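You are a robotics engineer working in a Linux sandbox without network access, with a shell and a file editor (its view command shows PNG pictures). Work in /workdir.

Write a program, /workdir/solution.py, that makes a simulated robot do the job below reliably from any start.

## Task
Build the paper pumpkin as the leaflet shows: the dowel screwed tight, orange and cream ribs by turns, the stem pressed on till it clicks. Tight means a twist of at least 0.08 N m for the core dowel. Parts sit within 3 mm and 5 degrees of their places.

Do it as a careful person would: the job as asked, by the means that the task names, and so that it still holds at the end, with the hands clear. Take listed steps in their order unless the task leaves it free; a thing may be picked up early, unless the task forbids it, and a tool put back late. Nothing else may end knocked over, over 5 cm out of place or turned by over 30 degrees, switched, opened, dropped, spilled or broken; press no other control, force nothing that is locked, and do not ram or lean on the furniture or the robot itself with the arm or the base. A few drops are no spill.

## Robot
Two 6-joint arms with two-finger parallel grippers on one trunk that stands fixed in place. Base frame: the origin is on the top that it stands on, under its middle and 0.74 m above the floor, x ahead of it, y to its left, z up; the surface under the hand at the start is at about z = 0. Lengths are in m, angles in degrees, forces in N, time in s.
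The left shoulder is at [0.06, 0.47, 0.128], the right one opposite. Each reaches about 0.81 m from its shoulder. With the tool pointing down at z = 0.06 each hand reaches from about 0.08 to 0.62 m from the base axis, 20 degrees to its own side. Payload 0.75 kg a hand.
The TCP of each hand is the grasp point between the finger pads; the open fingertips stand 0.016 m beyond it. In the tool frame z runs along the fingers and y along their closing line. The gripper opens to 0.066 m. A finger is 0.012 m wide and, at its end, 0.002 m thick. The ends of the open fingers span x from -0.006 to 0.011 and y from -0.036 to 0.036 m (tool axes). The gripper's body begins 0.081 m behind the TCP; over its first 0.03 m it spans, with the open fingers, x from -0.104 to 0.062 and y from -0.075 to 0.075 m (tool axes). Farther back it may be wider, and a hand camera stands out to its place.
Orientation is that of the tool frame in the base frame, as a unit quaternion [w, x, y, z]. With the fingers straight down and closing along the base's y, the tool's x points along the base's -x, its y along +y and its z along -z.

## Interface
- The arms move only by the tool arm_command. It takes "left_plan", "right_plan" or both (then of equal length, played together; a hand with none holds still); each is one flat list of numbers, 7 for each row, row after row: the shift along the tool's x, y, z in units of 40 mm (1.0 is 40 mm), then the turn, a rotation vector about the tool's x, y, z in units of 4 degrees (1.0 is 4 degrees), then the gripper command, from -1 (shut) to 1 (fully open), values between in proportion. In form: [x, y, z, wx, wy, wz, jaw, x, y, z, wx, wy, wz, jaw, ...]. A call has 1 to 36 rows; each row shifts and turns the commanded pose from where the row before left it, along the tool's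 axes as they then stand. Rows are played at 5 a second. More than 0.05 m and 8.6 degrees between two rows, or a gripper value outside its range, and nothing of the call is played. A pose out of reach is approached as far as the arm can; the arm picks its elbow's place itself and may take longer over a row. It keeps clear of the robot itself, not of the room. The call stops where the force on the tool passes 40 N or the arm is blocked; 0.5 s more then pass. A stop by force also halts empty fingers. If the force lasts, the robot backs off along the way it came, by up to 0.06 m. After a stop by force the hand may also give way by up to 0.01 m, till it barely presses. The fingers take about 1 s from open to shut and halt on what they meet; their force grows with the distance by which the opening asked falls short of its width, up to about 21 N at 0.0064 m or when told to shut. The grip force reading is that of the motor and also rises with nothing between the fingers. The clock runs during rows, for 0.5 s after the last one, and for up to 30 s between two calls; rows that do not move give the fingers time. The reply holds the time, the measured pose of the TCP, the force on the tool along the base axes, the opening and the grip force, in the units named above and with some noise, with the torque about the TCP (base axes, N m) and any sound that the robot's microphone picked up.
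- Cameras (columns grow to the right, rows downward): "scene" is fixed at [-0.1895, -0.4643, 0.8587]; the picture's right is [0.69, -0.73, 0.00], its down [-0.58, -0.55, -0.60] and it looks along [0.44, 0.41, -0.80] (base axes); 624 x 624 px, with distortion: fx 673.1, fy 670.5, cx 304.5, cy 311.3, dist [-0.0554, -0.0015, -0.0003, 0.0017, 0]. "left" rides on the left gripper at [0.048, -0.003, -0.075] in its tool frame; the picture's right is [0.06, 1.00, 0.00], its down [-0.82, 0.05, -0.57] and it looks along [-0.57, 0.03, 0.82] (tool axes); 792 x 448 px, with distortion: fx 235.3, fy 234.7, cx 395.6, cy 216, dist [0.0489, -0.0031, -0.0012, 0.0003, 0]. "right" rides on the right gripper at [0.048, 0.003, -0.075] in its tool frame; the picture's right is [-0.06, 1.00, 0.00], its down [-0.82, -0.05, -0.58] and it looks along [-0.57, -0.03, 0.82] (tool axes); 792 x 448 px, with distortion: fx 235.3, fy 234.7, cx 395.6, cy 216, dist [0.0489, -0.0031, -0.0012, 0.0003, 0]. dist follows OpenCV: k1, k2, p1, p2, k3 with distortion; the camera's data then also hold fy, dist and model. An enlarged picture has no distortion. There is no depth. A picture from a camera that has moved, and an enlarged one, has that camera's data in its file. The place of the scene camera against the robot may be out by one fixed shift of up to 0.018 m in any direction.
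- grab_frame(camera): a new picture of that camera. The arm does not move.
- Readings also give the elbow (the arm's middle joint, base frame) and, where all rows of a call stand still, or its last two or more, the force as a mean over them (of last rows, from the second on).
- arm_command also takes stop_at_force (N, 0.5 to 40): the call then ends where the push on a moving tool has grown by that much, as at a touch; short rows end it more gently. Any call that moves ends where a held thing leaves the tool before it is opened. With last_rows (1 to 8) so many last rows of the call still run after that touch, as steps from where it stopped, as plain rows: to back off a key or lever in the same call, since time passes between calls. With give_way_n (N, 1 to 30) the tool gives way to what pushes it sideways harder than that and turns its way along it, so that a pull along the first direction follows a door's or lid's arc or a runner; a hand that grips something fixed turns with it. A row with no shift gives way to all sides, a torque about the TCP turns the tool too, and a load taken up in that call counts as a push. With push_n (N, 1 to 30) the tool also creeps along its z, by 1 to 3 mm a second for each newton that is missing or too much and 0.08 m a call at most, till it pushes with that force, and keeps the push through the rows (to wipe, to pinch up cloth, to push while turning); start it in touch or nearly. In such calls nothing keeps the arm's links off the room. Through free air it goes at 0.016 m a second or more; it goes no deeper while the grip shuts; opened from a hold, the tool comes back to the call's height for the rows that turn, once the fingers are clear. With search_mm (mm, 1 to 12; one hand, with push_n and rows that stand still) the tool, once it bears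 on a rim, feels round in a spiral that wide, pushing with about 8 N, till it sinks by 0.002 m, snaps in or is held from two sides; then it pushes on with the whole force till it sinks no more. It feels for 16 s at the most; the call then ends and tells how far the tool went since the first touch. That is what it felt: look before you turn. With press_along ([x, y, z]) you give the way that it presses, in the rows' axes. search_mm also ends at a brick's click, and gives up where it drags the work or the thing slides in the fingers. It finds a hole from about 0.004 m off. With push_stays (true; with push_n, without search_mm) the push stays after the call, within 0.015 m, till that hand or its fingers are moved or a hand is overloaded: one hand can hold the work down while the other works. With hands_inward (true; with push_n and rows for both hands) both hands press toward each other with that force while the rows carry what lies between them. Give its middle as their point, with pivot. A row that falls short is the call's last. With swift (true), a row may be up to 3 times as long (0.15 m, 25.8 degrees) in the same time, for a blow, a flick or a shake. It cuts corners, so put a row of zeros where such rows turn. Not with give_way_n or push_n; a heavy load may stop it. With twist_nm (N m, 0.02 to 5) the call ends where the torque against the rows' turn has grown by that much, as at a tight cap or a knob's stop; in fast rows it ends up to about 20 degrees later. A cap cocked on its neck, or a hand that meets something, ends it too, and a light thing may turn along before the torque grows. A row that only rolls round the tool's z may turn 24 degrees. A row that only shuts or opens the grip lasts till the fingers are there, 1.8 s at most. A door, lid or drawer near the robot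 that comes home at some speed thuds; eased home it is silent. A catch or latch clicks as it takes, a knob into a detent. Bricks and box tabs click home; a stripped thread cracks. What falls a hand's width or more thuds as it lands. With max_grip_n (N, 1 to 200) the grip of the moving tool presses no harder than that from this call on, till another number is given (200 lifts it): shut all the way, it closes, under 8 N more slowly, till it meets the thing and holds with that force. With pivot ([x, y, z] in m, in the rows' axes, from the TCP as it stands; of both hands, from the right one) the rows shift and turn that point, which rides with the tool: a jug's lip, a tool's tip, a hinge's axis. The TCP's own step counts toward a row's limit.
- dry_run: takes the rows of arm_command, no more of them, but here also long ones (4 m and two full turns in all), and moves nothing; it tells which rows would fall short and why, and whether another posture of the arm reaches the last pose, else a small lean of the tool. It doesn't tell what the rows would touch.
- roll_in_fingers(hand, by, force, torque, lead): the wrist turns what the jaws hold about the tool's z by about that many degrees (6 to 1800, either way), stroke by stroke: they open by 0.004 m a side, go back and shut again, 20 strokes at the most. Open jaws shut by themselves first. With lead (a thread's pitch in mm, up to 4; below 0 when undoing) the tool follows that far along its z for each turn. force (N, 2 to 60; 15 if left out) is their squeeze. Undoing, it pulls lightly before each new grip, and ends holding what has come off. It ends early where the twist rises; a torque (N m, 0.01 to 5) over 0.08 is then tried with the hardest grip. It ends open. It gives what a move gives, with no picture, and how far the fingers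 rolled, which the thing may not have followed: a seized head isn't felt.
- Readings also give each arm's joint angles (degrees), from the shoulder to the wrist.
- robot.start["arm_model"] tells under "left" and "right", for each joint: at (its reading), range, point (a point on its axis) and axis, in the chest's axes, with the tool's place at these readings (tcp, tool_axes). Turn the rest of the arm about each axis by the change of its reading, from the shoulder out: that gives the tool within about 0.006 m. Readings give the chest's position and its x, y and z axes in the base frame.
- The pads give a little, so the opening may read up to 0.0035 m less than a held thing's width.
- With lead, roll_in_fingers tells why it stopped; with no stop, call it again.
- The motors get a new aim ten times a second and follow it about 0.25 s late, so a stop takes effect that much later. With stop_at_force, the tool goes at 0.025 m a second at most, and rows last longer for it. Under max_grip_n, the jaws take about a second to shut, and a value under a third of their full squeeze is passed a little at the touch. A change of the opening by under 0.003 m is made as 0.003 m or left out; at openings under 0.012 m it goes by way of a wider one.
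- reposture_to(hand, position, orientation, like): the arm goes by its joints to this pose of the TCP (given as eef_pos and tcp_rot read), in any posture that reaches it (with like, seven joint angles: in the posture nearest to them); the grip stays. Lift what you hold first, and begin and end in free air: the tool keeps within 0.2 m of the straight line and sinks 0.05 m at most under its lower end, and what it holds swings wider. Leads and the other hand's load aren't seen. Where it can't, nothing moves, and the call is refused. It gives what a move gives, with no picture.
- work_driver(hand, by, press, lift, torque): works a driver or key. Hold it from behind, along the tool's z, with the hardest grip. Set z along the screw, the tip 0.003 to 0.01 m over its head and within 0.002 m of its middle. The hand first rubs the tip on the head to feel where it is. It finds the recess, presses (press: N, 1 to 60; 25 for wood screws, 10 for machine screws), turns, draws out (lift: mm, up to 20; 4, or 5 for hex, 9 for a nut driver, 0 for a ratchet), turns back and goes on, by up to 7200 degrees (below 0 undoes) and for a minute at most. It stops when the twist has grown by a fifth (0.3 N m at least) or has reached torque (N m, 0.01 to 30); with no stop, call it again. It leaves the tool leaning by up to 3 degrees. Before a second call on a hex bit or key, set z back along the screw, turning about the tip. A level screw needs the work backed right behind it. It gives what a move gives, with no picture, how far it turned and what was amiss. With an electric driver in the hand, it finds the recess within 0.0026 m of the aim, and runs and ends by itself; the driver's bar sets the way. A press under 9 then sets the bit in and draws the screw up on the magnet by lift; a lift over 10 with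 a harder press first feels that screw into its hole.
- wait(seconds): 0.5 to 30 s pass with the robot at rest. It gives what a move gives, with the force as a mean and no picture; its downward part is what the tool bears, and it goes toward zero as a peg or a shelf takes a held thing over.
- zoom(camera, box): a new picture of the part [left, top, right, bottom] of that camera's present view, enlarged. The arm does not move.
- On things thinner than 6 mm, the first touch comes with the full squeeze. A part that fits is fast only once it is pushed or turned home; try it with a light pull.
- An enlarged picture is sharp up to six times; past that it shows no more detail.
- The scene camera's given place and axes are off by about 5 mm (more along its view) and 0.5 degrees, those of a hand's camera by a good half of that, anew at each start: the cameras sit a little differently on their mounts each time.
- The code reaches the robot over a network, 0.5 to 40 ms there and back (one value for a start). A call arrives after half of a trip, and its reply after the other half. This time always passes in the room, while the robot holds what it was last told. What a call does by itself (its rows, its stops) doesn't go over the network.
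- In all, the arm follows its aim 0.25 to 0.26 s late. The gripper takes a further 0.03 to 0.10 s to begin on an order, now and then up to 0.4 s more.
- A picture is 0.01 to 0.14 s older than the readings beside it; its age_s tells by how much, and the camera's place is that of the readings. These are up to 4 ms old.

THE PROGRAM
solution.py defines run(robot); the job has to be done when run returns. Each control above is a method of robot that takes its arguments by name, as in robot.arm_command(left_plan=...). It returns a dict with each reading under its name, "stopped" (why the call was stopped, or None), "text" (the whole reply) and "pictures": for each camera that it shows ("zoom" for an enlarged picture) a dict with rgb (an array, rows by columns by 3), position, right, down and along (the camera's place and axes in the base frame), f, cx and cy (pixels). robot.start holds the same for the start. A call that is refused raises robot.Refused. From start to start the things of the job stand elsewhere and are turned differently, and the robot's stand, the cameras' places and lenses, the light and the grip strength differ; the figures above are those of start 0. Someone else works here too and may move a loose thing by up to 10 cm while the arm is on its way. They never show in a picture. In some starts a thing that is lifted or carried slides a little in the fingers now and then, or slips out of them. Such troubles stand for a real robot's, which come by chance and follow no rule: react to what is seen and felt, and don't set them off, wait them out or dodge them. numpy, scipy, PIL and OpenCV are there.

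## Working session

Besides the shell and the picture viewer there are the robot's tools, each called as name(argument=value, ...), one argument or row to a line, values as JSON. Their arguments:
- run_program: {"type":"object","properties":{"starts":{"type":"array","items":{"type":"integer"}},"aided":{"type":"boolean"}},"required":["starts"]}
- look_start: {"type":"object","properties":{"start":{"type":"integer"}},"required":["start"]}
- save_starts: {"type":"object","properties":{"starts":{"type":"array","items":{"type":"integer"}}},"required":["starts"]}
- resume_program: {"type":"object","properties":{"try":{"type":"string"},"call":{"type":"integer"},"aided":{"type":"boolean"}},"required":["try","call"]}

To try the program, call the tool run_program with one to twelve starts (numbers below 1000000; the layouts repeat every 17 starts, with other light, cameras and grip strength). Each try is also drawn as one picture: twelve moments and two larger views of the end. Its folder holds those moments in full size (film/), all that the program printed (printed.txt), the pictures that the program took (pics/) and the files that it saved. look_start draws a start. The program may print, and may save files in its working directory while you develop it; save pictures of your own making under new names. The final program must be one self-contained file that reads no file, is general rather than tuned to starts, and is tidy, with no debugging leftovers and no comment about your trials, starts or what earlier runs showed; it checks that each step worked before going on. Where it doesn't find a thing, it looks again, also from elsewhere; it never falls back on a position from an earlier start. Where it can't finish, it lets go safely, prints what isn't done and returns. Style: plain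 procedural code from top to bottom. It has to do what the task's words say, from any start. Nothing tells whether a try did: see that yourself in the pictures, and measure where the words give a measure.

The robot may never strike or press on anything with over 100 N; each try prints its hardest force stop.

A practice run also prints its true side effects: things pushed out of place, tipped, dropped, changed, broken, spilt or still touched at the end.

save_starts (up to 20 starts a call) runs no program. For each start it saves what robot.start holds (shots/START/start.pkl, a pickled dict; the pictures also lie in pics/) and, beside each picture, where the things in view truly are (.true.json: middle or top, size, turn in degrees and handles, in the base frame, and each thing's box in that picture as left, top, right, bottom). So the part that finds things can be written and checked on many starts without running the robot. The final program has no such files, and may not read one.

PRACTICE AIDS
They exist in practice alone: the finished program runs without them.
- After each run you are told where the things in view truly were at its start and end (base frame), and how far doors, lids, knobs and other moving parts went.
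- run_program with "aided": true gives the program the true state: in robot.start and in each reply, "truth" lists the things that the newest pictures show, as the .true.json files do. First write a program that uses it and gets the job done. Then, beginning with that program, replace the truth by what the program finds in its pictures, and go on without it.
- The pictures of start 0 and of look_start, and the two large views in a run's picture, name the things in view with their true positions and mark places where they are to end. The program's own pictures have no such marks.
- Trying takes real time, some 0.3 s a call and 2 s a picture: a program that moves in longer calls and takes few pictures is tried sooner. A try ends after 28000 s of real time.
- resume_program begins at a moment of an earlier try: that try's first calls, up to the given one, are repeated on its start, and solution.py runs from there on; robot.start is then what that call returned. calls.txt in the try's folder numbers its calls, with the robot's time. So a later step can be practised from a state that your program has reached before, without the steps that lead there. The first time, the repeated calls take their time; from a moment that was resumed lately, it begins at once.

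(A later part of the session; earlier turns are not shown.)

run_program(
  starts=[312,313,314,315,316,41237,77120,250981,333338,604411,712345,888001],
)

```text
start 312: the program ran to its end; ended at 1038 s after 618 calls; force stops 0; side effects: none; picture: runs/053_start312/film.png
truly, at the start (base frame, m): pumpkin plinth middle [0.306, -0.072, 0.016], turned -114.0 degrees; orange pumpkin rib middle [0.241, 0.155, 0.062], turned -90.0 degrees; cream pumpkin rib middle [0.238, -0.266, 0.062], turned -83.0 degrees; orange pumpkin rib middle [0.284, 0.155, 0.062], turned -90.0 degrees; cream pumpkin rib middle [0.281, -0.261, 0.062], turned -83.0 degrees; orange pumpkin rib middle [0.327, 0.155, 0.062], turned -90.0 degrees; cream pumpkin rib middle [0.323, -0.256, 0.062], turned -83.0 degrees; orange pumpkin rib middle [0.37, 0.156, 0.062], turned -90.0 degrees; cream pumpkin rib middle [0.366, -0.251, 0.062], turned -83.0 degrees; orange pumpkin rib middle [0.413, 0.156, 0.062], turned -90.0 degrees; cream pumpkin rib middle [0.409, -0.245, 0.062], turned -83.0 degrees; pumpkin crown middle [0.18, 0.13, 0.004], turned -97.0 degrees; pumpkin leaf middle [0.268, -0.436, 0.014], turned 132.0 degrees; pumpkin leaf middle [0.336, -0.36, 0.022], turned -83.0 degrees; core dowel middle [0.371, 0.268, 0.07], turned 90.0 degrees; pumpkin stem middle [0.487, -0.362, 0.017], turned -34.0 degrees
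truly, at the end (base frame, m): pumpkin plinth middle [0.216, -0.002, 0.016], turned -113.0 degrees; orange pumpkin rib middle [0.17, -0.029, 0.064], turned -149.0 degrees; cream pumpkin rib middle [0.255, -0.036, 0.064], turned -41.0 degrees; orange pumpkin rib middle [0.267, -0.006, 0.064], turned -5.0 degrees; cream pumpkin rib middle [0.26, 0.025, 0.064], turned 31.0 degrees; orange pumpkin rib middle [0.176, 0.032, 0.064], turned 139.0 degrees; cream pumpkin rib middle [0.163, 0.002, 0.064], turned 175.0 degrees; orange pumpkin rib middle [0.236, 0.046, 0.064], turned 67.0 degrees; cream pumpkin rib middle [0.204, 0.049, 0.064], turned 103.0 degrees; orange pumpkin rib middle [0.23, -0.053, 0.064], turned -77.0 degrees; cream pumpkin rib middle [0.195, -0.05, 0.064], turned -113.0 degrees; pumpkin crown middle [0.215, -0.002, 0.124], turned -112.0 degrees; pumpkin leaf middle [0.187, 0.0, 0.132], turned 176.0 degrees; pumpkin leaf middle [0.234, 0.019, 0.14], turned 49.0 degrees; core dowel middle [0.216, -0.002, 0.086], turned 41.0 degrees; pumpkin stem middle [0.216, -0.002, 0.162], turned 26.0 degrees
The pumpkin is built.

start 313: the program ran to its end; ended at 1001 s after 627 calls; force stops 0; side effects: none; picture: runs/053_start313/film.png
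truly, at the start (base frame, m): pumpkin plinth middle [0.283, -0.025, 0.016], turned -104.0 degrees; orange pumpkin rib middle [0.216, 0.144, 0.062], turned -80.0 degrees; cream pumpkin rib middle [0.21, -0.258, 0.062], turned -87.0 degrees; orange pumpkin rib middle [0.259, 0.151, 0.062], turned -80.0 degrees; cream pumpkin rib middle [0.253, -0.256, 0.062], turned -87.0 degrees; orange pumpkin rib middle [0.301, 0.159, 0.062], turned -80.0 degrees; cream pumpkin rib middle [0.296, -0.254, 0.062], turned -87.0 degrees; orange pumpkin rib middle [0.344, 0.166, 0.062], turned -80.0 degrees; cream pumpkin rib middle [0.339, -0.252, 0.062], turned -87.0 degrees; orange pumpkin rib middle [0.386, 0.174, 0.062], turned -80.0 degrees; cream pumpkin rib middle [0.382, -0.25, 0.062], turned -87.0 degrees; pumpkin crown middle [0.201, 0.319, 0.015], turned -21.0 degrees; pumpkin leaf middle [0.222, -0.368, 0.022], turned 176.0 degrees; pumpkin leaf middle [0.301, -0.359, 0.022], turned -87.0 degrees; core dowel middle [0.326, 0.277, 0.07], turned 100.0 degrees; pumpkin stem middle [0.359, -0.454, 0.017], turned -114.0 degrees
truly, at the end (base frame, m): pumpkin plinth middle [0.213, -0.005, 0.016], turned -103.0 degrees; orange pumpkin rib middle [0.174, -0.039, 0.064], turned -139.0 degrees; cream pumpkin rib middle [0.258, -0.032, 0.064], turned -31.0 degrees; orange pumpkin rib middle [0.265, -0.001, 0.064], turned 5.0 degrees; cream pumpkin rib middle [0.253, 0.029, 0.064], turned 41.0 degrees; orange pumpkin rib middle [0.169, 0.022, 0.064], turned 149.0 degrees; cream pumpkin rib middle [0.196, 0.044, 0.064], turned 113.0 degrees; orange pumpkin rib middle [0.225, 0.046, 0.064], turned 77.0 degrees; cream pumpkin rib middle [0.161, -0.01, 0.064], turned -175.0 degrees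; orange pumpkin rib middle [0.234, -0.053, 0.064], turned -67.0 degrees; cream pumpkin rib middle [0.201, -0.056, 0.064], turned -103.0 degrees; pumpkin crown middle [0.213, -0.005, 0.124], turned 149.0 degrees; pumpkin leaf middle [0.188, -0.017, 0.14], turned -155.0 degrees; pumpkin leaf middle [0.237, -0.02, 0.132], turned -32.0 degrees; core dowel middle [0.213, -0.005, 0.086], turned 50.0 degrees; pumpkin stem middle [0.213, -0.005, 0.162], turned -40.0 degrees
The pumpkin is built.

start 314: the program ran to its end; ended at 1006 s after 625 calls; force stops 0; side effects: none; picture: runs/053_start314/film.png
truly, at the start (base frame, m): pumpkin plinth middle [0.323, -0.016, 0.016], turned -89.0 degrees; orange pumpkin rib middle [0.287, 0.171, 0.062], turned -94.0 degrees; cream pumpkin rib middle [0.295, -0.244, 0.062], turned -90.0 degrees; orange pumpkin rib middle [0.33, 0.168, 0.062], turned -94.0 degrees; cream pumpkin rib middle [0.338, -0.244, 0.062], turned -90.0 degrees; orange pumpkin rib middle [0.373, 0.165, 0.062], turned -94.0 degrees; cream pumpkin rib middle [0.381, -0.245, 0.062], turned -90.0 degrees; orange pumpkin rib middle [0.416, 0.162, 0.062], turned -94.0 degrees; cream pumpkin rib middle [0.424, -0.245, 0.062], turned -90.0 degrees; orange pumpkin rib middle [0.459, 0.159, 0.062], turned -94.0 degrees; cream pumpkin rib middle [0.467, -0.245, 0.062], turned -90.0 degrees; pumpkin crown middle [0.211, 0.031, 0.004], turned 12.0 degrees; pumpkin leaf middle [0.254, -0.394, 0.011], turned 72.0 degrees; pumpkin leaf middle [0.38, -0.35, 0.022], turned -90.0 degrees; core dowel middle [0.426, 0.274, 0.07], turned 86.0 degrees; pumpkin stem middle [0.437, -0.437, 0.017], turned 90.0 degrees
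truly, at the end (base frame, m): pumpkin plinth middle [0.213, 0.003, 0.016], turned -86.0 degrees; orange pumpkin rib middle [0.186, -0.041, 0.064], turned -122.0 degrees; cream pumpkin rib middle [0.265, -0.007, 0.064], turned -14.0 degrees; orange pumpkin rib middle [0.163, 0.015, 0.064], turned 166.0 degrees; cream pumpkin rib middle [0.18, 0.043, 0.064], turned 130.0 degrees; orange pumpkin rib middle [0.262, 0.023, 0.064], turned 22.0 degrees; cream pumpkin rib middle [0.166, -0.02, 0.064], turned -158.0 degrees; orange pumpkin rib middle [0.247, -0.037, 0.064], turned -50.0 degrees; cream pumpkin rib middle [0.217, -0.049, 0.064], turned -86.0 degrees; orange pumpkin rib middle [0.209, 0.055, 0.064], turned 94.0 degrees; cream pumpkin rib middle [0.244, 0.046, 0.064], turned 58.0 degrees; pumpkin crown middle [0.214, 0.003, 0.124], turned 22.0 degrees; pumpkin leaf middle [0.192, -0.016, 0.139], turned -138.0 degrees; pumpkin leaf middle [0.241, -0.004, 0.132], turned -14.0 degrees; core dowel middle [0.213, 0.003, 0.086], turned 35.0 degrees; pumpkin stem middle [0.213, 0.003, 0.162], turned 157.0 degrees
The pumpkin is built.

start 315: the program ran to its end; ended at 1032 s after 677 calls; force stops 0; side effects: none; picture: runs/053_start315/film.png
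truly, at the start (base frame, m): pumpkin plinth middle [0.343, -0.044, 0.016], turned -88.0 degrees; orange pumpkin rib middle [0.287, 0.158, 0.062], turned -90.0 degrees; cream pumpkin rib middle [0.26, -0.259, 0.062], turned -84.0 degrees; orange pumpkin rib middle [0.33, 0.158, 0.062], turned -90.0 degrees; cream pumpkin rib middle [0.302, -0.255, 0.062], turned -84.0 degrees; orange pumpkin rib middle [0.373, 0.158, 0.062], turned -90.0 degrees; cream pumpkin rib middle [0.345, -0.25, 0.062], turned -84.0 degrees; orange pumpkin rib middle [0.416, 0.158, 0.062], turned -90.0 degrees; cream pumpkin rib middle [0.388, -0.245, 0.062], turned -84.0 degrees; orange pumpkin rib middle [0.459, 0.158, 0.062], turned -90.0 degrees; cream pumpkin rib middle [0.431, -0.241, 0.062], turned -84.0 degrees; pumpkin crown middle [0.449, 0.065, 0.004], turned 97.0 degrees; pumpkin leaf middle [0.244, -0.448, 0.011], turned -132.0 degrees; pumpkin leaf middle [0.356, -0.354, 0.022], turned -84.0 degrees; core dowel middle [0.418, 0.27, 0.07], turned 90.0 degrees; pumpkin stem middle [0.49, -0.407, 0.01], turned -114.0 degrees
truly, at the end (base frame, m): pumpkin plinth middle [0.209, -0.003, 0.016], turned -89.0 degrees; orange pumpkin rib middle [0.16, -0.02, 0.064], turned -161.0 degrees; cream pumpkin rib middle [0.242, -0.043, 0.064], turned -53.0 degrees; orange pumpkin rib middle [0.259, -0.019, 0.064], turned -17.0 degrees; cream pumpkin rib middle [0.258, 0.013, 0.064], turned 19.0 degrees; orange pumpkin rib middle [0.239, 0.039, 0.064], turned 55.0 degrees; cream pumpkin rib middle [0.159, 0.012, 0.064], turned 163.0 degrees; orange pumpkin rib middle [0.21, -0.056, 0.064], turned -89.0 degrees; cream pumpkin rib middle [0.208, 0.049, 0.064], turned 91.0 degrees; orange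 pumpkin rib middle [0.178, 0.038, 0.064], turned 127.0 degrees; cream pumpkin rib middle [0.179, -0.046, 0.064], turned -125.0 degrees; pumpkin crown middle [0.208, -0.004, 0.124], turned 92.0 degrees; pumpkin leaf middle [0.226, -0.026, 0.132], turned -53.0 degrees; pumpkin leaf middle [0.181, -0.005, 0.14], turned -177.0 degrees; core dowel middle [0.209, -0.003, 0.086], turned 45.0 degrees; pumpkin stem middle [0.209, -0.003, 0.162], turned 38.0 degrees
The pumpkin is built.

start 316: the program ran to its end; ended at 981 s after 604 calls; force stops 0; side effects: none; picture: runs/053_start316/film.png
truly, at the start (base frame, m): pumpkin plinth middle [0.324, -0.065, 0.016], turned -95.0 degrees; orange pumpkin rib middle [0.276, 0.158, 0.062], turned -96.0 degrees; cream pumpkin rib middle [0.298, -0.267, 0.062], turned -82.0 degrees; orange pumpkin rib middle [0.319, 0.154, 0.062], turned -96.0 degrees; cream pumpkin rib middle [0.341, -0.261, 0.062], turned -82.0 degrees; orange pumpkin rib middle [0.362, 0.15, 0.062], turned -96.0 degrees; cream pumpkin rib middle [0.384, -0.255, 0.062], turned -82.0 degrees; orange pumpkin rib middle [0.405, 0.145, 0.062], turned -96.0 degrees; cream pumpkin rib middle [0.426, -0.248, 0.062], turned -82.0 degrees; orange pumpkin rib middle [0.447, 0.141, 0.062], turned -96.0 degrees; cream pumpkin rib middle [0.469, -0.242, 0.062], turned -82.0 degrees; pumpkin crown middle [0.193, 0.177, 0.004], turned -54.0 degrees; pumpkin leaf middle [0.218, -0.397, 0.002], turned -127.0 degrees; pumpkin leaf middle [0.398, -0.359, 0.022], turned -82.0 degrees; core dowel middle [0.418, 0.257, 0.07], turned 84.0 degrees; pumpkin stem middle [0.427, -0.423, 0.017], turned -73.0 degrees
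truly, at the end (base frame, m): pumpkin plinth middle [0.215, 0.007, 0.016], turned -98.0 degrees; orange pumpkin rib middle [0.179, -0.031, 0.064], turned -134.0 degrees; cream pumpkin rib middle [0.262, -0.016, 0.064], turned -26.0 degrees; orange pumpkin rib middle [0.168, 0.03, 0.064], turned 155.0 degrees; cream pumpkin rib middle [0.164, -0.003, 0.064], turned -169.0 degrees; orange pumpkin rib middle [0.266, 0.016, 0.064], turned 10.0 degrees; cream pumpkin rib middle [0.19, 0.053, 0.064], turned 118.0 degrees; orange pumpkin rib middle [0.24, -0.039, 0.064], turned -62.0 degrees; cream pumpkin rib middle [0.251, 0.045, 0.064], turned 47.0 degrees; orange pumpkin rib middle [0.222, 0.059, 0.064], turned 82.0 degrees; cream pumpkin rib middle [0.208, -0.045, 0.064], turned -98.0 degrees; pumpkin crown middle [0.215, 0.007, 0.124], turned -61.0 degrees; pumpkin leaf middle [0.191, -0.007, 0.14], turned -150.0 degrees; pumpkin leaf middle [0.24, -0.005, 0.132], turned -26.0 degrees; core dowel middle [0.215, 0.007, 0.086], turned 41.0 degrees; pumpkin stem middle [0.215, 0.007, 0.162], turned -6.0 degrees
The pumpkin is built.

start 41237: the program ran to its end; ended at 1055 s after 630 calls; force stops 0; side effects: none; picture: runs/053_start41237/film.png
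truly, at the start (base frame, m): pumpkin plinth middle [0.292, -0.061, 0.016], turned -74.0 degrees; orange pumpkin rib middle [0.214, 0.174, 0.062], turned -106.0 degrees; cream pumpkin rib middle [0.238, -0.245, 0.062], turned -98.0 degrees; orange pumpkin rib middle [0.255, 0.162, 0.062], turned -106.0 degrees; cream pumpkin rib middle [0.28, -0.251, 0.062], turned -98.0 degrees; orange pumpkin rib middle [0.296, 0.151, 0.062], turned -106.0 degrees; cream pumpkin rib middle [0.323, -0.257, 0.062], turned -98.0 degrees; orange pumpkin rib middle [0.338, 0.139, 0.062], turned -106.0 degrees; cream pumpkin rib middle [0.365, -0.263, 0.062], turned -98.0 degrees; orange pumpkin rib middle [0.379, 0.127, 0.062], turned -106.0 degrees; cream pumpkin rib middle [0.408, -0.269, 0.062], turned -98.0 degrees; pumpkin crown middle [0.273, 0.066, 0.004], turned -160.0 degrees; pumpkin leaf middle [0.171, -0.334, 0.002], turned 114.0 degrees; pumpkin leaf middle [0.308, -0.361, 0.022], turned -98.0 degrees; core dowel middle [0.37, 0.247, 0.07], turned 74.0 degrees; pumpkin stem middle [0.383, -0.341, 0.035], turned -119.0 degrees
truly, at the end (base frame, m): pumpkin plinth middle [0.219, 0.004, 0.016], turned -75.0 degrees; orange pumpkin rib middle [0.175, -0.024, 0.064], turned -147.0 degrees; cream pumpkin rib middle [0.259, -0.029, 0.064], turned -39.0 degrees; orange pumpkin rib middle [0.271, 0.002, 0.064], turned -3.0 degrees; cream pumpkin rib middle [0.262, 0.033, 0.064], turned 33.0 degrees; orange pumpkin rib middle [0.178, 0.037, 0.064], turned 141.0 degrees; cream pumpkin rib middle [0.167, 0.008, 0.064], turned 177.0 degrees; orange pumpkin rib middle [0.235, -0.045, 0.064], turned -75.0 degrees; cream pumpkin rib middle [0.205, 0.055, 0.064], turned 105.0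 degrees; orange pumpkin rib middle [0.238, 0.053, 0.064], turned 69.0 degrees; cream pumpkin rib middle [0.2, -0.044, 0.064], turned -112.0 degrees; pumpkin crown middle [0.218, 0.005, 0.124], turned 176.0 degrees; pumpkin leaf middle [0.19, 0.006, 0.132], turned 178.0 degrees; pumpkin leaf middle [0.237, 0.026, 0.14], turned 50.0 degrees; core dowel middle [0.219, 0.004, 0.086], turned 41.0 degrees; pumpkin stem middle [0.219, 0.004, 0.162], turned -63.0 degrees
The pumpkin is built.

start 77120: the program ran to its end; ended at 1106 s after 676 calls; force stops 0; side effects: none; picture: runs/053_start77120/film.png
truly, at the start (base frame, m): pumpkin plinth middle [0.323, -0.016, 0.016], turned -89.0 degrees; orange pumpkin rib middle [0.287, 0.171, 0.062], turned -94.0 degrees; cream pumpkin rib middle [0.295, -0.244, 0.062], turned -90.0 degrees; orange pumpkin rib middle [0.33, 0.168, 0.062], turned -94.0 degrees; cream pumpkin rib middle [0.338, -0.244, 0.062], turned -90.0 degrees; orange pumpkin rib middle [0.373, 0.165, 0.062], turned -94.0 degrees; cream pumpkin rib middle [0.381, -0.245, 0.062], turned -90.0 degrees; orange pumpkin rib middle [0.416, 0.162, 0.062], turned -94.0 degrees; cream pumpkin rib middle [0.424, -0.245, 0.062], turned -90.0 degrees; orange pumpkin rib middle [0.459, 0.159, 0.062], turned -94.0 degrees; cream pumpkin rib middle [0.467, -0.245, 0.062], turned -90.0 degrees; pumpkin crown middle [0.211, 0.031, 0.004], turned 12.0 degrees; pumpkin leaf middle [0.254, -0.394, 0.011], turned 72.0 degrees; pumpkin leaf middle [0.38, -0.35, 0.022], turned -90.0 degrees; core dowel middle [0.426, 0.274, 0.07], turned 86.0 degrees; pumpkin stem middle [0.437, -0.437, 0.017], turned 90.0 degrees
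truly, at the end (base frame, m): pumpkin plinth middle [0.208, 0.006, 0.016], turned -90.0 degrees; orange pumpkin rib middle [0.177, -0.036, 0.064], turned -127.0 degrees; cream pumpkin rib middle [0.258, -0.011, 0.064], turned -18.0 degrees; orange pumpkin rib middle [0.159, 0.022, 0.064], turned 161.0 degrees; cream pumpkin rib middle [0.178, 0.048, 0.064], turned 126.0 degrees; orange pumpkin rib middle [0.258, 0.021, 0.064], turned 18.0 degrees; cream pumpkin rib middle [0.158, -0.01, 0.064], turned -162.0 degrees; orange pumpkin rib middle [0.241, -0.035, 0.064], turned -54.0 degrees; cream pumpkin rib middle [0.239, 0.048, 0.064], turned 54.0 degrees; orange pumpkin rib middle [0.209, 0.058, 0.064], turned 90.0 degrees; cream pumpkin rib middle [0.208, -0.047, 0.064], turned -91.0 degrees; pumpkin crown middle [0.208, 0.006, 0.124], turned 18.0 degrees; pumpkin leaf middle [0.185, -0.011, 0.14], turned -146.0 degrees; pumpkin leaf middle [0.235, -0.003, 0.132], turned -18.0 degrees; core dowel middle [0.208, 0.006, 0.086], turned 32.0 degrees; pumpkin stem middle [0.208, 0.006, 0.162], turned 160.0 degrees
The pumpkin is built.

start 250981: the program ran to its end; ended at 1107 s after 703 calls; force stops 0; side effects: none; picture: runs/053_start250981/film.png
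truly, at the start (base frame, m): pumpkin plinth middle [0.324, -0.065, 0.016], turned -95.0 degrees; orange pumpkin rib middle [0.276, 0.158, 0.062], turned -96.0 degrees; cream pumpkin rib middle [0.298, -0.267, 0.062], turned -82.0 degrees; orange pumpkin rib middle [0.319, 0.154, 0.062], turned -96.0 degrees; cream pumpkin rib middle [0.341, -0.261, 0.062], turned -82.0 degrees; orange pumpkin rib middle [0.362, 0.15, 0.062], turned -96.0 degrees; cream pumpkin rib middle [0.384, -0.255, 0.062], turned -82.0 degrees; orange pumpkin rib middle [0.405, 0.145, 0.062], turned -96.0 degrees; cream pumpkin rib middle [0.426, -0.248, 0.062], turned -82.0 degrees; orange pumpkin rib middle [0.447, 0.141, 0.062], turned -96.0 degrees; cream pumpkin rib middle [0.469, -0.242, 0.062], turned -82.0 degrees; pumpkin crown middle [0.193, 0.177, 0.004], turned -54.0 degrees; pumpkin leaf middle [0.218, -0.397, 0.002], turned -127.0 degrees; pumpkin leaf middle [0.398, -0.359, 0.022], turned -82.0 degrees; core dowel middle [0.418, 0.257, 0.07], turned 84.0 degrees; pumpkin stem middle [0.427, -0.423, 0.017], turned -73.0 degrees
truly, at the end (base frame, m): pumpkin plinth middle [0.214, 0.006, 0.016], turned -97.0 degrees; orange pumpkin rib middle [0.179, -0.032, 0.064], turned -133.0 degrees; cream pumpkin rib middle [0.261, -0.016, 0.064], turned -25.0 degrees; orange pumpkin rib middle [0.167, 0.028, 0.064], turned 156.0 degrees; cream pumpkin rib middle [0.163, -0.007, 0.064], turned -169.0 degrees; orange pumpkin rib middle [0.265, 0.016, 0.064], turned 11.0 degrees; cream pumpkin rib middle [0.189, 0.052, 0.064], turned 119.0 degrees; orange pumpkin rib middle [0.24, -0.039, 0.064], turned -61.0 degrees; cream pumpkin rib middle [0.249, 0.045, 0.064], turned 47.0 degrees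; orange pumpkin rib middle [0.22, 0.058, 0.064], turned 83.0 degrees; cream pumpkin rib middle [0.208, -0.046, 0.064], turned -97.0 degrees; pumpkin crown middle [0.214, 0.007, 0.124], turned -61.0 degrees; pumpkin leaf middle [0.189, -0.007, 0.14], turned -152.0 degrees; pumpkin leaf middle [0.24, -0.005, 0.132], turned -24.0 degrees; core dowel middle [0.214, 0.006, 0.086], turned 41.0 degrees; pumpkin stem middle [0.214, 0.006, 0.162], turned -4.0 degrees
The pumpkin is built.

start 333338: the program ran to its end; ended at 1005 s after 603 calls; force stops 0; side effects: none; picture: runs/053_start333338/film.png
truly, at the start (base frame, m): pumpkin plinth middle [0.3, -0.072, 0.016], turned -87.0 degrees; orange pumpkin rib middle [0.237, 0.158, 0.062], turned -90.0 degrees; cream pumpkin rib middle [0.237, -0.248, 0.062], turned -90.0 degrees; orange pumpkin rib middle [0.28, 0.158, 0.062], turned -90.0 degrees; cream pumpkin rib middle [0.28, -0.248, 0.062], turned -90.0 degrees; orange pumpkin rib middle [0.323, 0.158, 0.062], turned -90.0 degrees; cream pumpkin rib middle [0.323, -0.248, 0.062], turned -90.0 degrees; orange pumpkin rib middle [0.366, 0.158, 0.062], turned -90.0 degrees; cream pumpkin rib middle [0.366, -0.248, 0.062], turned -90.0 degrees; orange pumpkin rib middle [0.409, 0.158, 0.062], turned -90.0 degrees; cream pumpkin rib middle [0.409, -0.248, 0.062], turned -90.0 degrees; pumpkin crown middle [0.421, 0.056, 0.004], turned 72.0 degrees; pumpkin leaf middle [0.239, -0.374, 0.022], turned 23.0 degrees; pumpkin leaf middle [0.323, -0.353, 0.022], turned -90.0 degrees; core dowel middle [0.368, 0.27, 0.07], turned 90.0 degrees; pumpkin stem middle [0.413, -0.429, 0.017], turned 143.0 degrees
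truly, at the end (base frame, m): pumpkin plinth middle [0.217, 0.001, 0.016], turned -89.0 degrees; orange pumpkin rib middle [0.168, -0.016, 0.064], turned -161.0 degrees; cream pumpkin rib middle [0.249, -0.041, 0.064], turned -53.0 degrees; orange pumpkin rib middle [0.267, -0.014, 0.064], turned -17.0 degrees; cream pumpkin rib middle [0.267, 0.018, 0.064], turned 19.0 degrees; orange pumpkin rib middle [0.219, -0.051, 0.064], turned -89.0 degrees; cream pumpkin rib middle [0.168, 0.016, 0.064], turned 163.0 degrees; orange pumpkin rib middle [0.247, 0.044, 0.064], turned 55.0 degrees; cream pumpkin rib middle [0.216, 0.053, 0.064], turned 91.0 degrees; orange pumpkin rib middle [0.186, 0.042, 0.064], turned 127.0 degrees; cream pumpkin rib middle [0.188, -0.042, 0.064], turned -125.0 degrees; pumpkin crown middle [0.217, 0.001, 0.124], turned 55.0 degrees; pumpkin leaf middle [0.19, 0.008, 0.132], turned 165.0 degrees; pumpkin leaf middle [0.24, 0.018, 0.14], turned 38.0 degrees; core dowel middle [0.217, 0.001, 0.086], turned 42.0 degrees; pumpkin stem middle [0.217, 0.001, 0.162], turned -149.0 degrees
The pumpkin is built.

start 604411: the program ran to its end; ended at 1040 s after 626 calls; force stops 0; side effects: none; picture: runs/053_start604411/film.png
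truly, at the start (base frame, m): pumpkin plinth middle [0.324, -0.065, 0.016], turned -95.0 degrees; orange pumpkin rib middle [0.276, 0.158, 0.062], turned -96.0 degrees; cream pumpkin rib middle [0.298, -0.267, 0.062], turned -82.0 degrees; orange pumpkin rib middle [0.319, 0.154, 0.062], turned -96.0 degrees; cream pumpkin rib middle [0.341, -0.261, 0.062], turned -82.0 degrees; orange pumpkin rib middle [0.362, 0.15, 0.062], turned -96.0 degrees; cream pumpkin rib middle [0.384, -0.255, 0.062], turned -82.0 degrees; orange pumpkin rib middle [0.405, 0.145, 0.062], turned -96.0 degrees; cream pumpkin rib middle [0.426, -0.248, 0.062], turned -82.0 degrees; orange pumpkin rib middle [0.447, 0.141, 0.062], turned -96.0 degrees; cream pumpkin rib middle [0.469, -0.242, 0.062], turned -82.0 degrees; pumpkin crown middle [0.193, 0.177, 0.004], turned -54.0 degrees; pumpkin leaf middle [0.218, -0.397, 0.002], turned -127.0 degrees; pumpkin leaf middle [0.398, -0.359, 0.022], turned -82.0 degrees; core dowel middle [0.418, 0.257, 0.07], turned 84.0 degrees; pumpkin stem middle [0.427, -0.423, 0.017], turned -73.0 degrees
truly, at the end (base frame, m): pumpkin plinth middle [0.212, 0.004, 0.016], turned -92.0 degrees; orange pumpkin rib middle [0.179, -0.036, 0.064], turned -128.0 degrees; cream pumpkin rib middle [0.261, -0.013, 0.064], turned -20.0 degrees; orange pumpkin rib middle [0.162, 0.023, 0.064], turned 160.0 degrees; cream pumpkin rib middle [0.182, 0.048, 0.064], turned 124.0 degrees; orange pumpkin rib middle [0.262, 0.019, 0.064], turned 16.0 degrees; cream pumpkin rib middle [0.162, -0.01, 0.064], turned -164.0 degrees; orange pumpkin rib middle [0.241, -0.039, 0.064], turned -56.0 degrees; cream pumpkin rib middle [0.244, 0.046, 0.064], turned 52.0 degrees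; orange pumpkin rib middle [0.213, 0.057, 0.064], turned 88.0 degrees; cream pumpkin rib middle [0.213, -0.048, 0.064], turned -92.0 degrees; pumpkin crown middle [0.212, 0.005, 0.124], turned -56.0 degrees; pumpkin leaf middle [0.188, -0.012, 0.14], turned -146.0 degrees; pumpkin leaf middle [0.238, -0.005, 0.132], turned -19.0 degrees; core dowel middle [0.212, 0.004, 0.086], turned 31.0 degrees; pumpkin stem middle [0.212, 0.004, 0.162], turned -2.0 degrees
Trying again: the right arm was stopped.
The pumpkin is built.

start 712345: the program ran to its end; ended at 1047 s after 652 calls; force stops 0; side effects: none; picture: runs/053_start712345/film.png
truly, at the start (base frame, m): pumpkin plinth middle [0.313, -0.027, 0.016], turned -67.0 degrees; orange pumpkin rib middle [0.249, 0.145, 0.062], turned -86.0 degrees; cream pumpkin rib middle [0.273, -0.247, 0.062], turned -90.0 degrees; orange pumpkin rib middle [0.292, 0.148, 0.062], turned -86.0 degrees; cream pumpkin rib middle [0.316, -0.247, 0.062], turned -90.0 degrees; orange pumpkin rib middle [0.335, 0.151, 0.062], turned -86.0 degrees; cream pumpkin rib middle [0.359, -0.247, 0.062], turned -90.0 degrees; orange pumpkin rib middle [0.378, 0.153, 0.062], turned -86.0 degrees; cream pumpkin rib middle [0.402, -0.247, 0.062], turned -90.0 degrees; orange pumpkin rib middle [0.421, 0.156, 0.062], turned -86.0 degrees; cream pumpkin rib middle [0.445, -0.247, 0.062], turned -90.0 degrees; pumpkin crown middle [0.443, -0.006, 0.004], turned -91.0 degrees; pumpkin leaf middle [0.151, -0.346, 0.002], turned 120.0 degrees; pumpkin leaf middle [0.359, -0.352, 0.022], turned -90.0 degrees; core dowel middle [0.373, 0.266, 0.07], turned 94.0 degrees; pumpkin stem middle [0.363, -0.446, 0.017], turned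 96.0 degrees
truly, at the end (base frame, m): pumpkin plinth middle [0.213, 0.0, 0.016], turned -69.0 degrees; orange pumpkin rib middle [0.173, -0.033, 0.064], turned -141.0 degrees; cream pumpkin rib middle [0.257, -0.029, 0.064], turned -33.0 degrees; orange pumpkin rib middle [0.265, 0.002, 0.064], turned 3.0 degrees; cream pumpkin rib middle [0.253, 0.032, 0.064], turned 39.0 degrees; orange pumpkin rib middle [0.169, 0.028, 0.064], turned 148.0 degrees; cream pumpkin rib middle [0.194, 0.048, 0.064], turned 111.0 degrees; orange pumpkin rib middle [0.226, 0.05, 0.064], turned 75.0 degrees; cream pumpkin rib middle [0.161, -0.003, 0.064], turned -177.0 degrees; orange pumpkin rib middle [0.232, -0.049, 0.064], turned -68.0 degrees; cream pumpkin rib middle [0.202, -0.052, 0.064], turned -105.0 degrees; pumpkin crown middle [0.213, -0.001, 0.124], turned -70.0 degrees; pumpkin leaf middle [0.187, -0.012, 0.14], turned -156.0 degrees; pumpkin leaf middle [0.237, -0.015, 0.132], turned -32.0 degrees; core dowel middle [0.213, 0.0, 0.086], turned 16.0 degrees; pumpkin stem middle [0.213, 0.0, 0.162], turned 157.0 degrees
The pumpkin is built.

start 888001: the program ran to its end; ended at 1069 s after 621 calls; force stops 0; side effects: none; picture: runs/053_start888001/film.png
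truly, at the start (base frame, m): pumpkin plinth middle [0.306, -0.072, 0.016], turned -114.0 degrees; orange pumpkin rib middle [0.241, 0.155, 0.062], turned -90.0 degrees; cream pumpkin rib middle [0.238, -0.266, 0.062], turned -83.0 degrees; orange pumpkin rib middle [0.284, 0.155, 0.062], turned -90.0 degrees; cream pumpkin rib middle [0.281, -0.261, 0.062], turned -83.0 degrees; orange pumpkin rib middle [0.327, 0.155, 0.062], turned -90.0 degrees; cream pumpkin rib middle [0.323, -0.256, 0.062], turned -83.0 degrees; orange pumpkin rib middle [0.37, 0.156, 0.062], turned -90.0 degrees; cream pumpkin rib middle [0.366, -0.251, 0.062], turned -83.0 degrees; orange pumpkin rib middle [0.413, 0.156, 0.062], turned -90.0 degrees; cream pumpkin rib middle [0.409, -0.245, 0.062], turned -83.0 degrees; pumpkin crown middle [0.18, 0.13, 0.004], turned -97.0 degrees; pumpkin leaf middle [0.268, -0.436, 0.014], turned 132.0 degrees; pumpkin leaf middle [0.336, -0.36, 0.022], turned -83.0 degrees; core dowel middle [0.371, 0.268, 0.07], turned 90.0 degrees; pumpkin stem middle [0.487, -0.362, 0.017], turned -34.0 degrees
truly, at the end (base frame, m): pumpkin plinth middle [0.219, -0.003, 0.016], turned -116.0 degrees; orange pumpkin rib middle [0.172, -0.026, 0.064], turned -153.0 degrees; cream pumpkin rib middle [0.256, -0.039, 0.064], turned -45.0 degrees; orange pumpkin rib middle [0.27, -0.01, 0.064], turned -9.0 degrees; cream pumpkin rib middle [0.265, 0.021, 0.064], turned 27.0 degrees; orange pumpkin rib middle [0.242, 0.044, 0.064], turned 64.0 degrees; cream pumpkin rib middle [0.167, 0.005, 0.064], turned 172.0 degrees; orange pumpkin rib middle [0.181, 0.034, 0.064], turned 136.0 degrees; cream pumpkin rib middle [0.21, 0.049, 0.064], turned 100.0 degrees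; orange pumpkin rib middle [0.228, -0.054, 0.064], turned -80.0 degrees; cream pumpkin rib middle [0.196, -0.049, 0.064], turned -116.0 degrees; pumpkin crown middle [0.218, -0.003, 0.124], turned -81.0 degrees; pumpkin leaf middle [0.191, 0.001, 0.132], turned 173.0 degrees; pumpkin leaf middle [0.238, 0.018, 0.14], turned 46.0 degrees; core dowel middle [0.219, -0.003, 0.086], turned 37.0 degrees; pumpkin stem middle [0.219, -0.003, 0.162], turned 30.0 degrees
The pumpkin is built.
```

```bash
cd /workdir; awk '{ $1=""; $2=""; print }' runs/053_start604411/calls.txt | sort | uniq -c | sort -rn | head; grep -n -v "arm_command$\|zoom$\|wait$\|grab_frame$" runs/053_start604411/calls.txt | head -20 | cut -c1-200; ls runs/053_start604411/pics | wc -l; ls runs/053_start604411/pics | tail -5; ls runs/053_start604411/film; grep -n "was stopped" solution.py
```

```text
    340   s arm_command
    261   s zoom
     21   s wait
      4   s reposture_to
102:102 184.4 s reposture_to
121:121 209.3 s reposture_to
205:205 385.3 s reposture_to
207:207 389.0 s reposture_to
528
673_zoom.png
675_zoom.json
675_zoom.png
676_zoom.json
676_zoom.png
00_0s.png
01_47s.png
02_78s.png
03_121s.png
04_180s.png
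05_223s.png
06_336s.png
07_420s.png
08_582s.png
09_808s.png
10_900s.png
11_1040s.png
741:            raise Trouble(f'the {hand} arm was stopped')
```

View /workdir/runs/053_start604411/film.png

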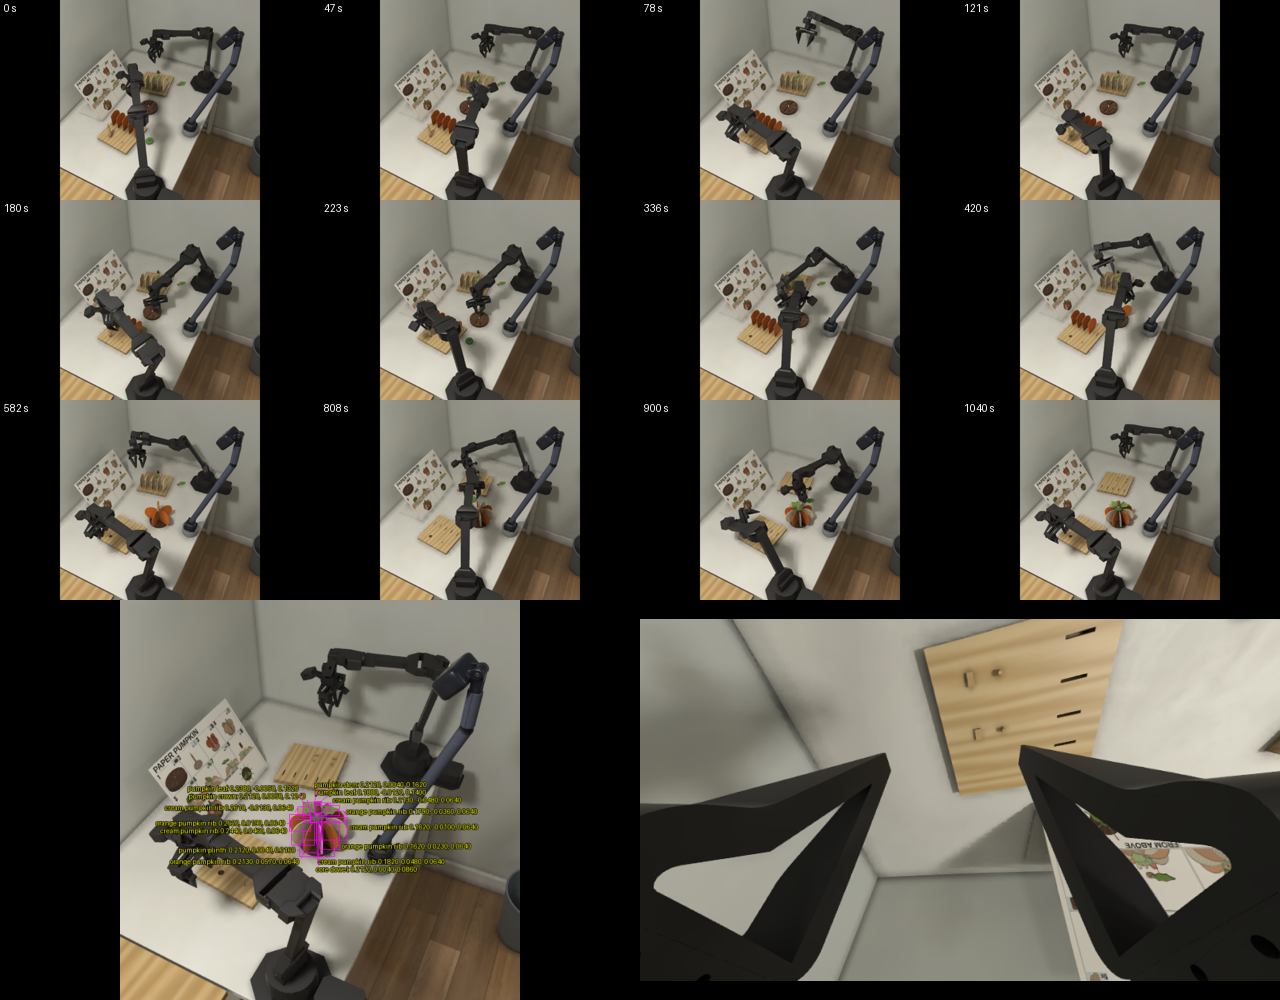

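```bash
cd /workdir && sed -n '96,104p;116,123p;186,212p' runs/053_start604411/calls.txt | awk '{printf "%s:%s:%s  ", $1,$2,substr($4,1,4)}'; echo; for d in runs/052_start3* runs/053_start*; do echo -n "$(basename $d | cut -d_ -f2): "; grep reposture $d/calls.txt | awk '{printf "%s(%d) ", $1,$2}'; echo; done; sed -n 640,760p solution.py
```

```text
96:175.5:arm_  97:176.6:arm_  98:178.0:arm_  99:180.5:arm_  100:181.6:arm_  101:183.6:arm_  102:184.4:repo  103:186.6:arm_  104:186.6:zoom  116:203.0:arm_  117:204.6:arm_  118:205.5:arm_  119:207.3:arm_  120:207.3:zoom  121:209.3:repo  122:211.7:arm_  123:211.7:zoom  186:357.7:arm_  187:358.7:arm_  188:361.4:arm_  189:362.9:arm_  190:363.9:arm_  191:363.9:zoom  192:363.9:zoom  193:369.0:arm_  194:369.9:arm_  195:371.3:arm_  196:372.3:arm_  197:373.3:arm_  198:376.0:arm_  199:377.5:arm_  200:378.4:arm_  201:378.5:zoom  202:378.5:zoom  203:381.2:arm_  204:384.3:arm_  205:385.3:repo  206:388.0:arm_  207:389.0:repo  208:391.2:arm_  209:393.8:arm_  210:393.9:zoom  211:395.5:arm_  212:395.5:zoom  
start300: 176(332) 178(335) 
start301: 191(363) 193(367) 
start302: 190(360) 192(363) 
start303: 203(385) 205(389) 
start304: 17(29) 218(415) 220(419) 
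start305: 170(314) 172(318) 
start306: 196(384) 198(388) 320(563) 397(666) 
start307: 177(347) 179(350) 474(771) 
start308: 54(96) 185(345) 187(348) 
start309: 173(337) 175(341) 397(683) 
start310: 12(18) 171(325) 173(331) 416(709) 
start311: 174(337) 176(341) 720(1094) 
start250981: 177(332) 179(336) 292(500) 449(758) 636(1010) 
start312: 191(371) 193(375) 
start313: 170(340) 172(344) 
start314: 197(389) 199(392) 453(777) 
start315: 202(377) 204(381) 448(742) 
start316: 171(340) 173(344) 
start333338: 184(351) 186(355) 
start41237: 189(368) 191(372) 285(508) 531(905) 
start604411: 102(184) 121(209) 205(385) 207(389) 
start712345: 180(350) 182(354) 
start77120: 192(384) 194(387) 293(524) 382(668) 
start888001: 191(369) 193(373) 
def survey(pictures, *doubts):
    """Fits the plinth, which may have slid by so many mm and turned by so many degrees."""
    return refit('plinth', pictures, on_table(1, 1), doubts)


# ---------------------------------------------------------------- moving
# For each joint: how far a move may pass the limits used in planning, its usual offset from its
# aim, and its stiffness in N mm a radian.

SLACK = np.radians([5, 2, 1.5, 5, 3, 5])
USUAL_BIAS = np.radians([0, .5, -.35, 0, -.1, 0])
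STIFFNESS = np.array([43e3, 265e3, 227e3, 78e3, 37e3, 10e3])


def shoulder(hand):
    return shift(60, 470 * HANDS[hand], 128)


def reading(reply, hand):
    """The tool's pose from the shoulder, as the motors tell it."""
    pose = shift(*1000 * np.array(reply[hand + '_eef_pos']))
    pose[:3, :3] = Rotation.from_quat(np.roll(reply[hand + '_tcp_rot'], -1)).as_matrix()
    return inv(shoulder(hand)) @ pose


def note(reply):
    """Takes in the readings of a reply."""
    LINK.update(reply=reply, stale=False)
    LINK['clicked'] |= 'snap' in reply['text'] or 'click' in reply['text']
    for hand in HANDS:
        ARM[hand].update(joints=joints_for(reading(reply, hand)), width=1000 * reply[hand + '_gripper_width'],
                         force=np.array(reply.get(hand + '_mean force', reply[hand + '_ft_force'])),
                         torque=np.array(reply[hand + '_ft_torque']))
        assume(hand, hand + ' foot', SAME, (.2, .2, .2, .07, .07, .07))
    return reply


def posture(hand, tool):
    """The joint readings at which the tool truly has this pose in the room."""
    joints = joints_for(inv(POSE[hand + ' foot']) @ tool) - ZEROS[hand]
    return np.radians(wrap(np.degrees(joints)))


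def within_limits(hand, tool):
    return np.clip(posture(hand, tool), LOWEST - SLACK, HIGHEST + SLACK)


def tool_at(hand, joints):
    """The true pose of the tool at these joint readings."""
    return POSE[hand + ' foot'] @ links(joints + ZEROS[hand])[-1]


def leeway(hand, tool):
    """How many degrees the joints stay short of their limits; below 0 the pose is out of reach."""
    joints = posture(hand, tool)
    return np.degrees(np.minimum(joints - LOWEST, HIGHEST - joints).min())


def softness(joints, push=0):
    """How far the joints' aims must lead to bear the arm and push down, and their play from friction."""
    poses = links(joints)
    tip, span = apply(poses[-1], TIP), norm(poses[3][:2, 3] + poses[-1][:2, 3]) / 2
    torques = [pose[:3, axis] @ np.cross(tip - pose[:3, 3], -push * Z) for pose, axis in zip(poses, AXES)]
    lead = torques / STIFFNESS + np.radians([0, -.0035, .0013, 0, 0, 0]) * span
    return lead, np.radians([.15, .3 + .0017 * span, .5, .16, .3, .14])


def aim_at_reading(hand):
    """Takes the arm's aim to be about where the arm is."""
    ARM[hand].update(aim=reading(LINK['reply'], hand), side=np.zeros(6), adrift=True)


def rebase(hand):
    """Makes the arm aim just at where it is, since after a stop its aim is known only roughly."""
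    reply = LINK['reply']
    try:
        note(LINK['robot'].reposture_to(hand=hand, position=reply[hand + '_eef_pos'],
                                        orientation=reply[hand + '_tcp_rot'], like=reply[hand + '_joint angles']))
    except LINK['robot'].Refused:
        return
    bias = ARM[hand]['bias'] if ARM[hand]['adrift'] else USUAL_BIAS
    ARM[hand].update(aim=reading(reply, hand), side=np.zeros(6), bias=bias, adrift=False)


def play(hand, aims, **options):
    """Sends the arm's aim through these poses, a row each. A stop makes both arms aim at where they are."""
    arm, rows = ARM[hand], []
    for aim in aims:
        step = twist(inv(arm['aim']) @ aim)
        for left in range(int(max(norm(step[:3]) / 48, np.degrees(norm(step[3:])) / 8.4)) + 1, 0, -1):
            step = twist(inv(arm['aim']) @ aim) / left
            arm['aim'] = arm['aim'] @ motion(step)
            rows.append([*step[:3] / 40, *np.degrees(step[3:]) / 4, np.clip(arm['opening'] / 33 - 1, -1, 1)])
    for first in range(0, len(rows), 36):
        plan = {hand + '_plan': np.ravel(rows[first:first + 36]).tolist()}
        reply = note(LINK['robot'].arm_command(**plan, **options))
        if reply['stopped']:
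            for side in HANDS:
                aim_at_reading(side)
            if 'torque grew' in reply['text']:
                break
            raise Trouble(f'the {hand} arm was stopped')
        if 'out of reach' in reply['text']:
            aim_at_reading(hand)
            raise Trouble(f'the {hand} arm fell short')
        if 'leant' in reply['text']:
            if first + 36 < len(rows):
                aim_at_reading(hand)
            raise Trouble(f'the {hand} arm met something')
    return reply


def drive(hand, postures, push=0, learn=1, **options):
    """Takes the arm through the postures, a row each, leading every joint by its sag and its play.

    In free air, a share of what the arm misses at the end is learnt for the next move."""
    arm, aims = ARM[hand], []
    for before, joints in zip([arm['joints'], *postures], postures):
        lead, spare = softness(joints, push)
        arm['side'] = np.clip(arm['side'] + np.degrees(joints - before) / .03, -1, 1)
        aims.append(links(joints + lead + arm['bias'] + arm['side'] * (spare + arm['play']))[-1])
```

```bash
cd /workdir && cmp solution.py tidy_2.py && cmp tidy_2.py runs/053_start604411/solution.py && cat > solution.py <<'EOF'
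def run(robot):
    s = robot.start
    print('stopped:', s['stopped'])
    print(s['text'].split('\n')[0][:400])
    for k in ('right_eef_pos', 'right_ft_force', 'right_gripper_width', 'right_grip_force', 'right_joint angles'):
        print(k, s[k])
EOF
grep -n "^def " tidy_2.py | sed -n '60,140p' | awk -F'def ' '{printf "%s%s ", $1, $2}' | sed 's/([^)]*):\?//g' | cut -c1-2500
```

```text
601:track 610:in_its_slot 617:refit 640:survey 654:shoulder 658:reading 665:note 677:posture 683:within_limits 687:tool_at 692:leeway 698:softness 707:aim_at_reading 712:rebase 724:play 752:drive 768:paced 781:surroundings, extra=): 790:bare_clearance): 798:clearance 803:raised 815:column 820:room_along 832:travel 853:glide 861:set_jaws 867:viewpoint 873:vantage, dislike=lambda azimuth, slant: slant / 40, extra=): 894:park 900:begin 918:bend_elbow 928:stock_rack 939:telling_view 958:find_rack 978:calibrate 1005:colours 1015:on_ground 1022:patches 1047:poses_from_outlines 1077:best_pose 1088:look_round 1103:examine 1118:nearest_hand 1122:place_leaflet 1131:look_down 1141:find): 1154:fallen_pose 1168:hunt 1184:pinch 1189:grasps_of 1218:strain 1224:open_to 1230:holder 1235:choose 1260:attach * 6, axes=SAME): 1265:fingers_from 1270:sliding 1275:holding 1280:make_way 1286:overlap 1292:still_there 1299:take 1339:lift 1349:let_go 1356:set_down 1365:touch 1381:poke 1389:drag 1427:mounted 1432:hands_by_nearness 1436:find_plinth 1450:watch): 1468:both_views 1473:inspect 1483:misfit 1500:places_for 1516:work_spot 1528:spare_places 1539:look_for 1546:pick_up 1566:put_aside 
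```

resume_program(
  try="053_start604411",
  call=101,
)

```text
start 604411: the program ran to its end; ended at 184 s after 0 calls; force stops 0; side effects: none; picture: runs/054_start604411/film.png
truly, at the start (base frame, m): pumpkin plinth middle [0.324, -0.065, 0.016], turned -95.0 degrees; orange pumpkin rib middle [0.276, 0.158, 0.062], turned -96.0 degrees; cream pumpkin rib middle [0.298, -0.267, 0.062], turned -82.0 degrees; orange pumpkin rib middle [0.319, 0.154, 0.062], turned -96.0 degrees; cream pumpkin rib middle [0.341, -0.261, 0.062], turned -82.0 degrees; orange pumpkin rib middle [0.362, 0.15, 0.062], turned -96.0 degrees; cream pumpkin rib middle [0.384, -0.255, 0.062], turned -82.0 degrees; orange pumpkin rib middle [0.405, 0.145, 0.062], turned -96.0 degrees; cream pumpkin rib middle [0.426, -0.248, 0.062], turned -82.0 degrees; orange pumpkin rib middle [0.447, 0.141, 0.062], turned -96.0 degrees; cream pumpkin rib middle [0.469, -0.242, 0.062], turned -82.0 degrees; pumpkin crown middle [0.193, 0.177, 0.004], turned -54.0 degrees; pumpkin leaf middle [0.218, -0.397, 0.002], turned -127.0 degrees; pumpkin leaf middle [0.398, -0.359, 0.022], turned -82.0 degrees; core dowel middle [0.418, 0.257, 0.07], turned 84.0 degrees; pumpkin stem middle [0.427, -0.423, 0.017], turned -73.0 degrees
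truly, at the end (base frame, m): pumpkin plinth middle [0.281, -0.035, 0.016], turned -93.0 degrees; orange pumpkin rib middle [0.276, 0.158, 0.062], turned -96.0 degrees; cream pumpkin rib middle [0.298, -0.267, 0.062], turned -82.0 degrees; orange pumpkin rib middle [0.319, 0.154, 0.062], turned -96.0 degrees; cream pumpkin rib middle [0.341, -0.261, 0.062], turned -82.0 degrees; orange pumpkin rib middle [0.362, 0.15, 0.062], turned -96.0 degrees; cream pumpkin rib middle [0.384, -0.255, 0.062], turned -82.0 degrees; orange pumpkin rib middle [0.405, 0.145, 0.062], turned -96.0 degrees; cream pumpkin rib middle [0.426, -0.248, 0.062], turned -82.0 degrees; orange pumpkin rib middle [0.447, 0.141, 0.062], turned -96.0 degrees; cream pumpkin rib middle [0.469, -0.242, 0.062], turned -82.0 degrees; pumpkin crown middle [0.193, 0.177, 0.004], turned -54.0 degrees; pumpkin leaf middle [0.218, -0.397, 0.002], turned -127.0 degrees; pumpkin leaf middle [0.398, -0.359, 0.022], turned -82.0 degrees; core dowel middle [0.418, 0.257, 0.07], turned 84.0 degrees; pumpkin stem middle [0.427, -0.423, 0.017], turned -73.0 degrees
stopped: None
time: 183.6
right_eef_pos [0.2382, -0.0088, 0.1187]
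right_ft_force [1.1, 5.8, -2.7]
right_gripper_width 0.022
right_grip_force 0.2
right_joint angles [68.1, 27.4, 0.0, 71.9, 2.0, 78.5, 112.7]
```

```bash
cd /workdir && cp tidy_2.py solution.py && cmp solution.py runs/053_start604411/solution.py && echo restored
```

```text
restored
```

```bash
cd /workdir && cat > solution.py <<'EOF'
def run(robot):
    s = robot.start
    print('stopped:', s['stopped'])
    print([l[:250] for l in s['text'].split('\n') if not l.startswith(('left_', 'right_', 'chest', 'time'))][:4])
    for k in ('right_eef_pos', 'right_ft_force', 'right_gripper_width', 'right_grip_force'):
        print(k, s[k])
EOF
echo ok
```

```text
ok
```

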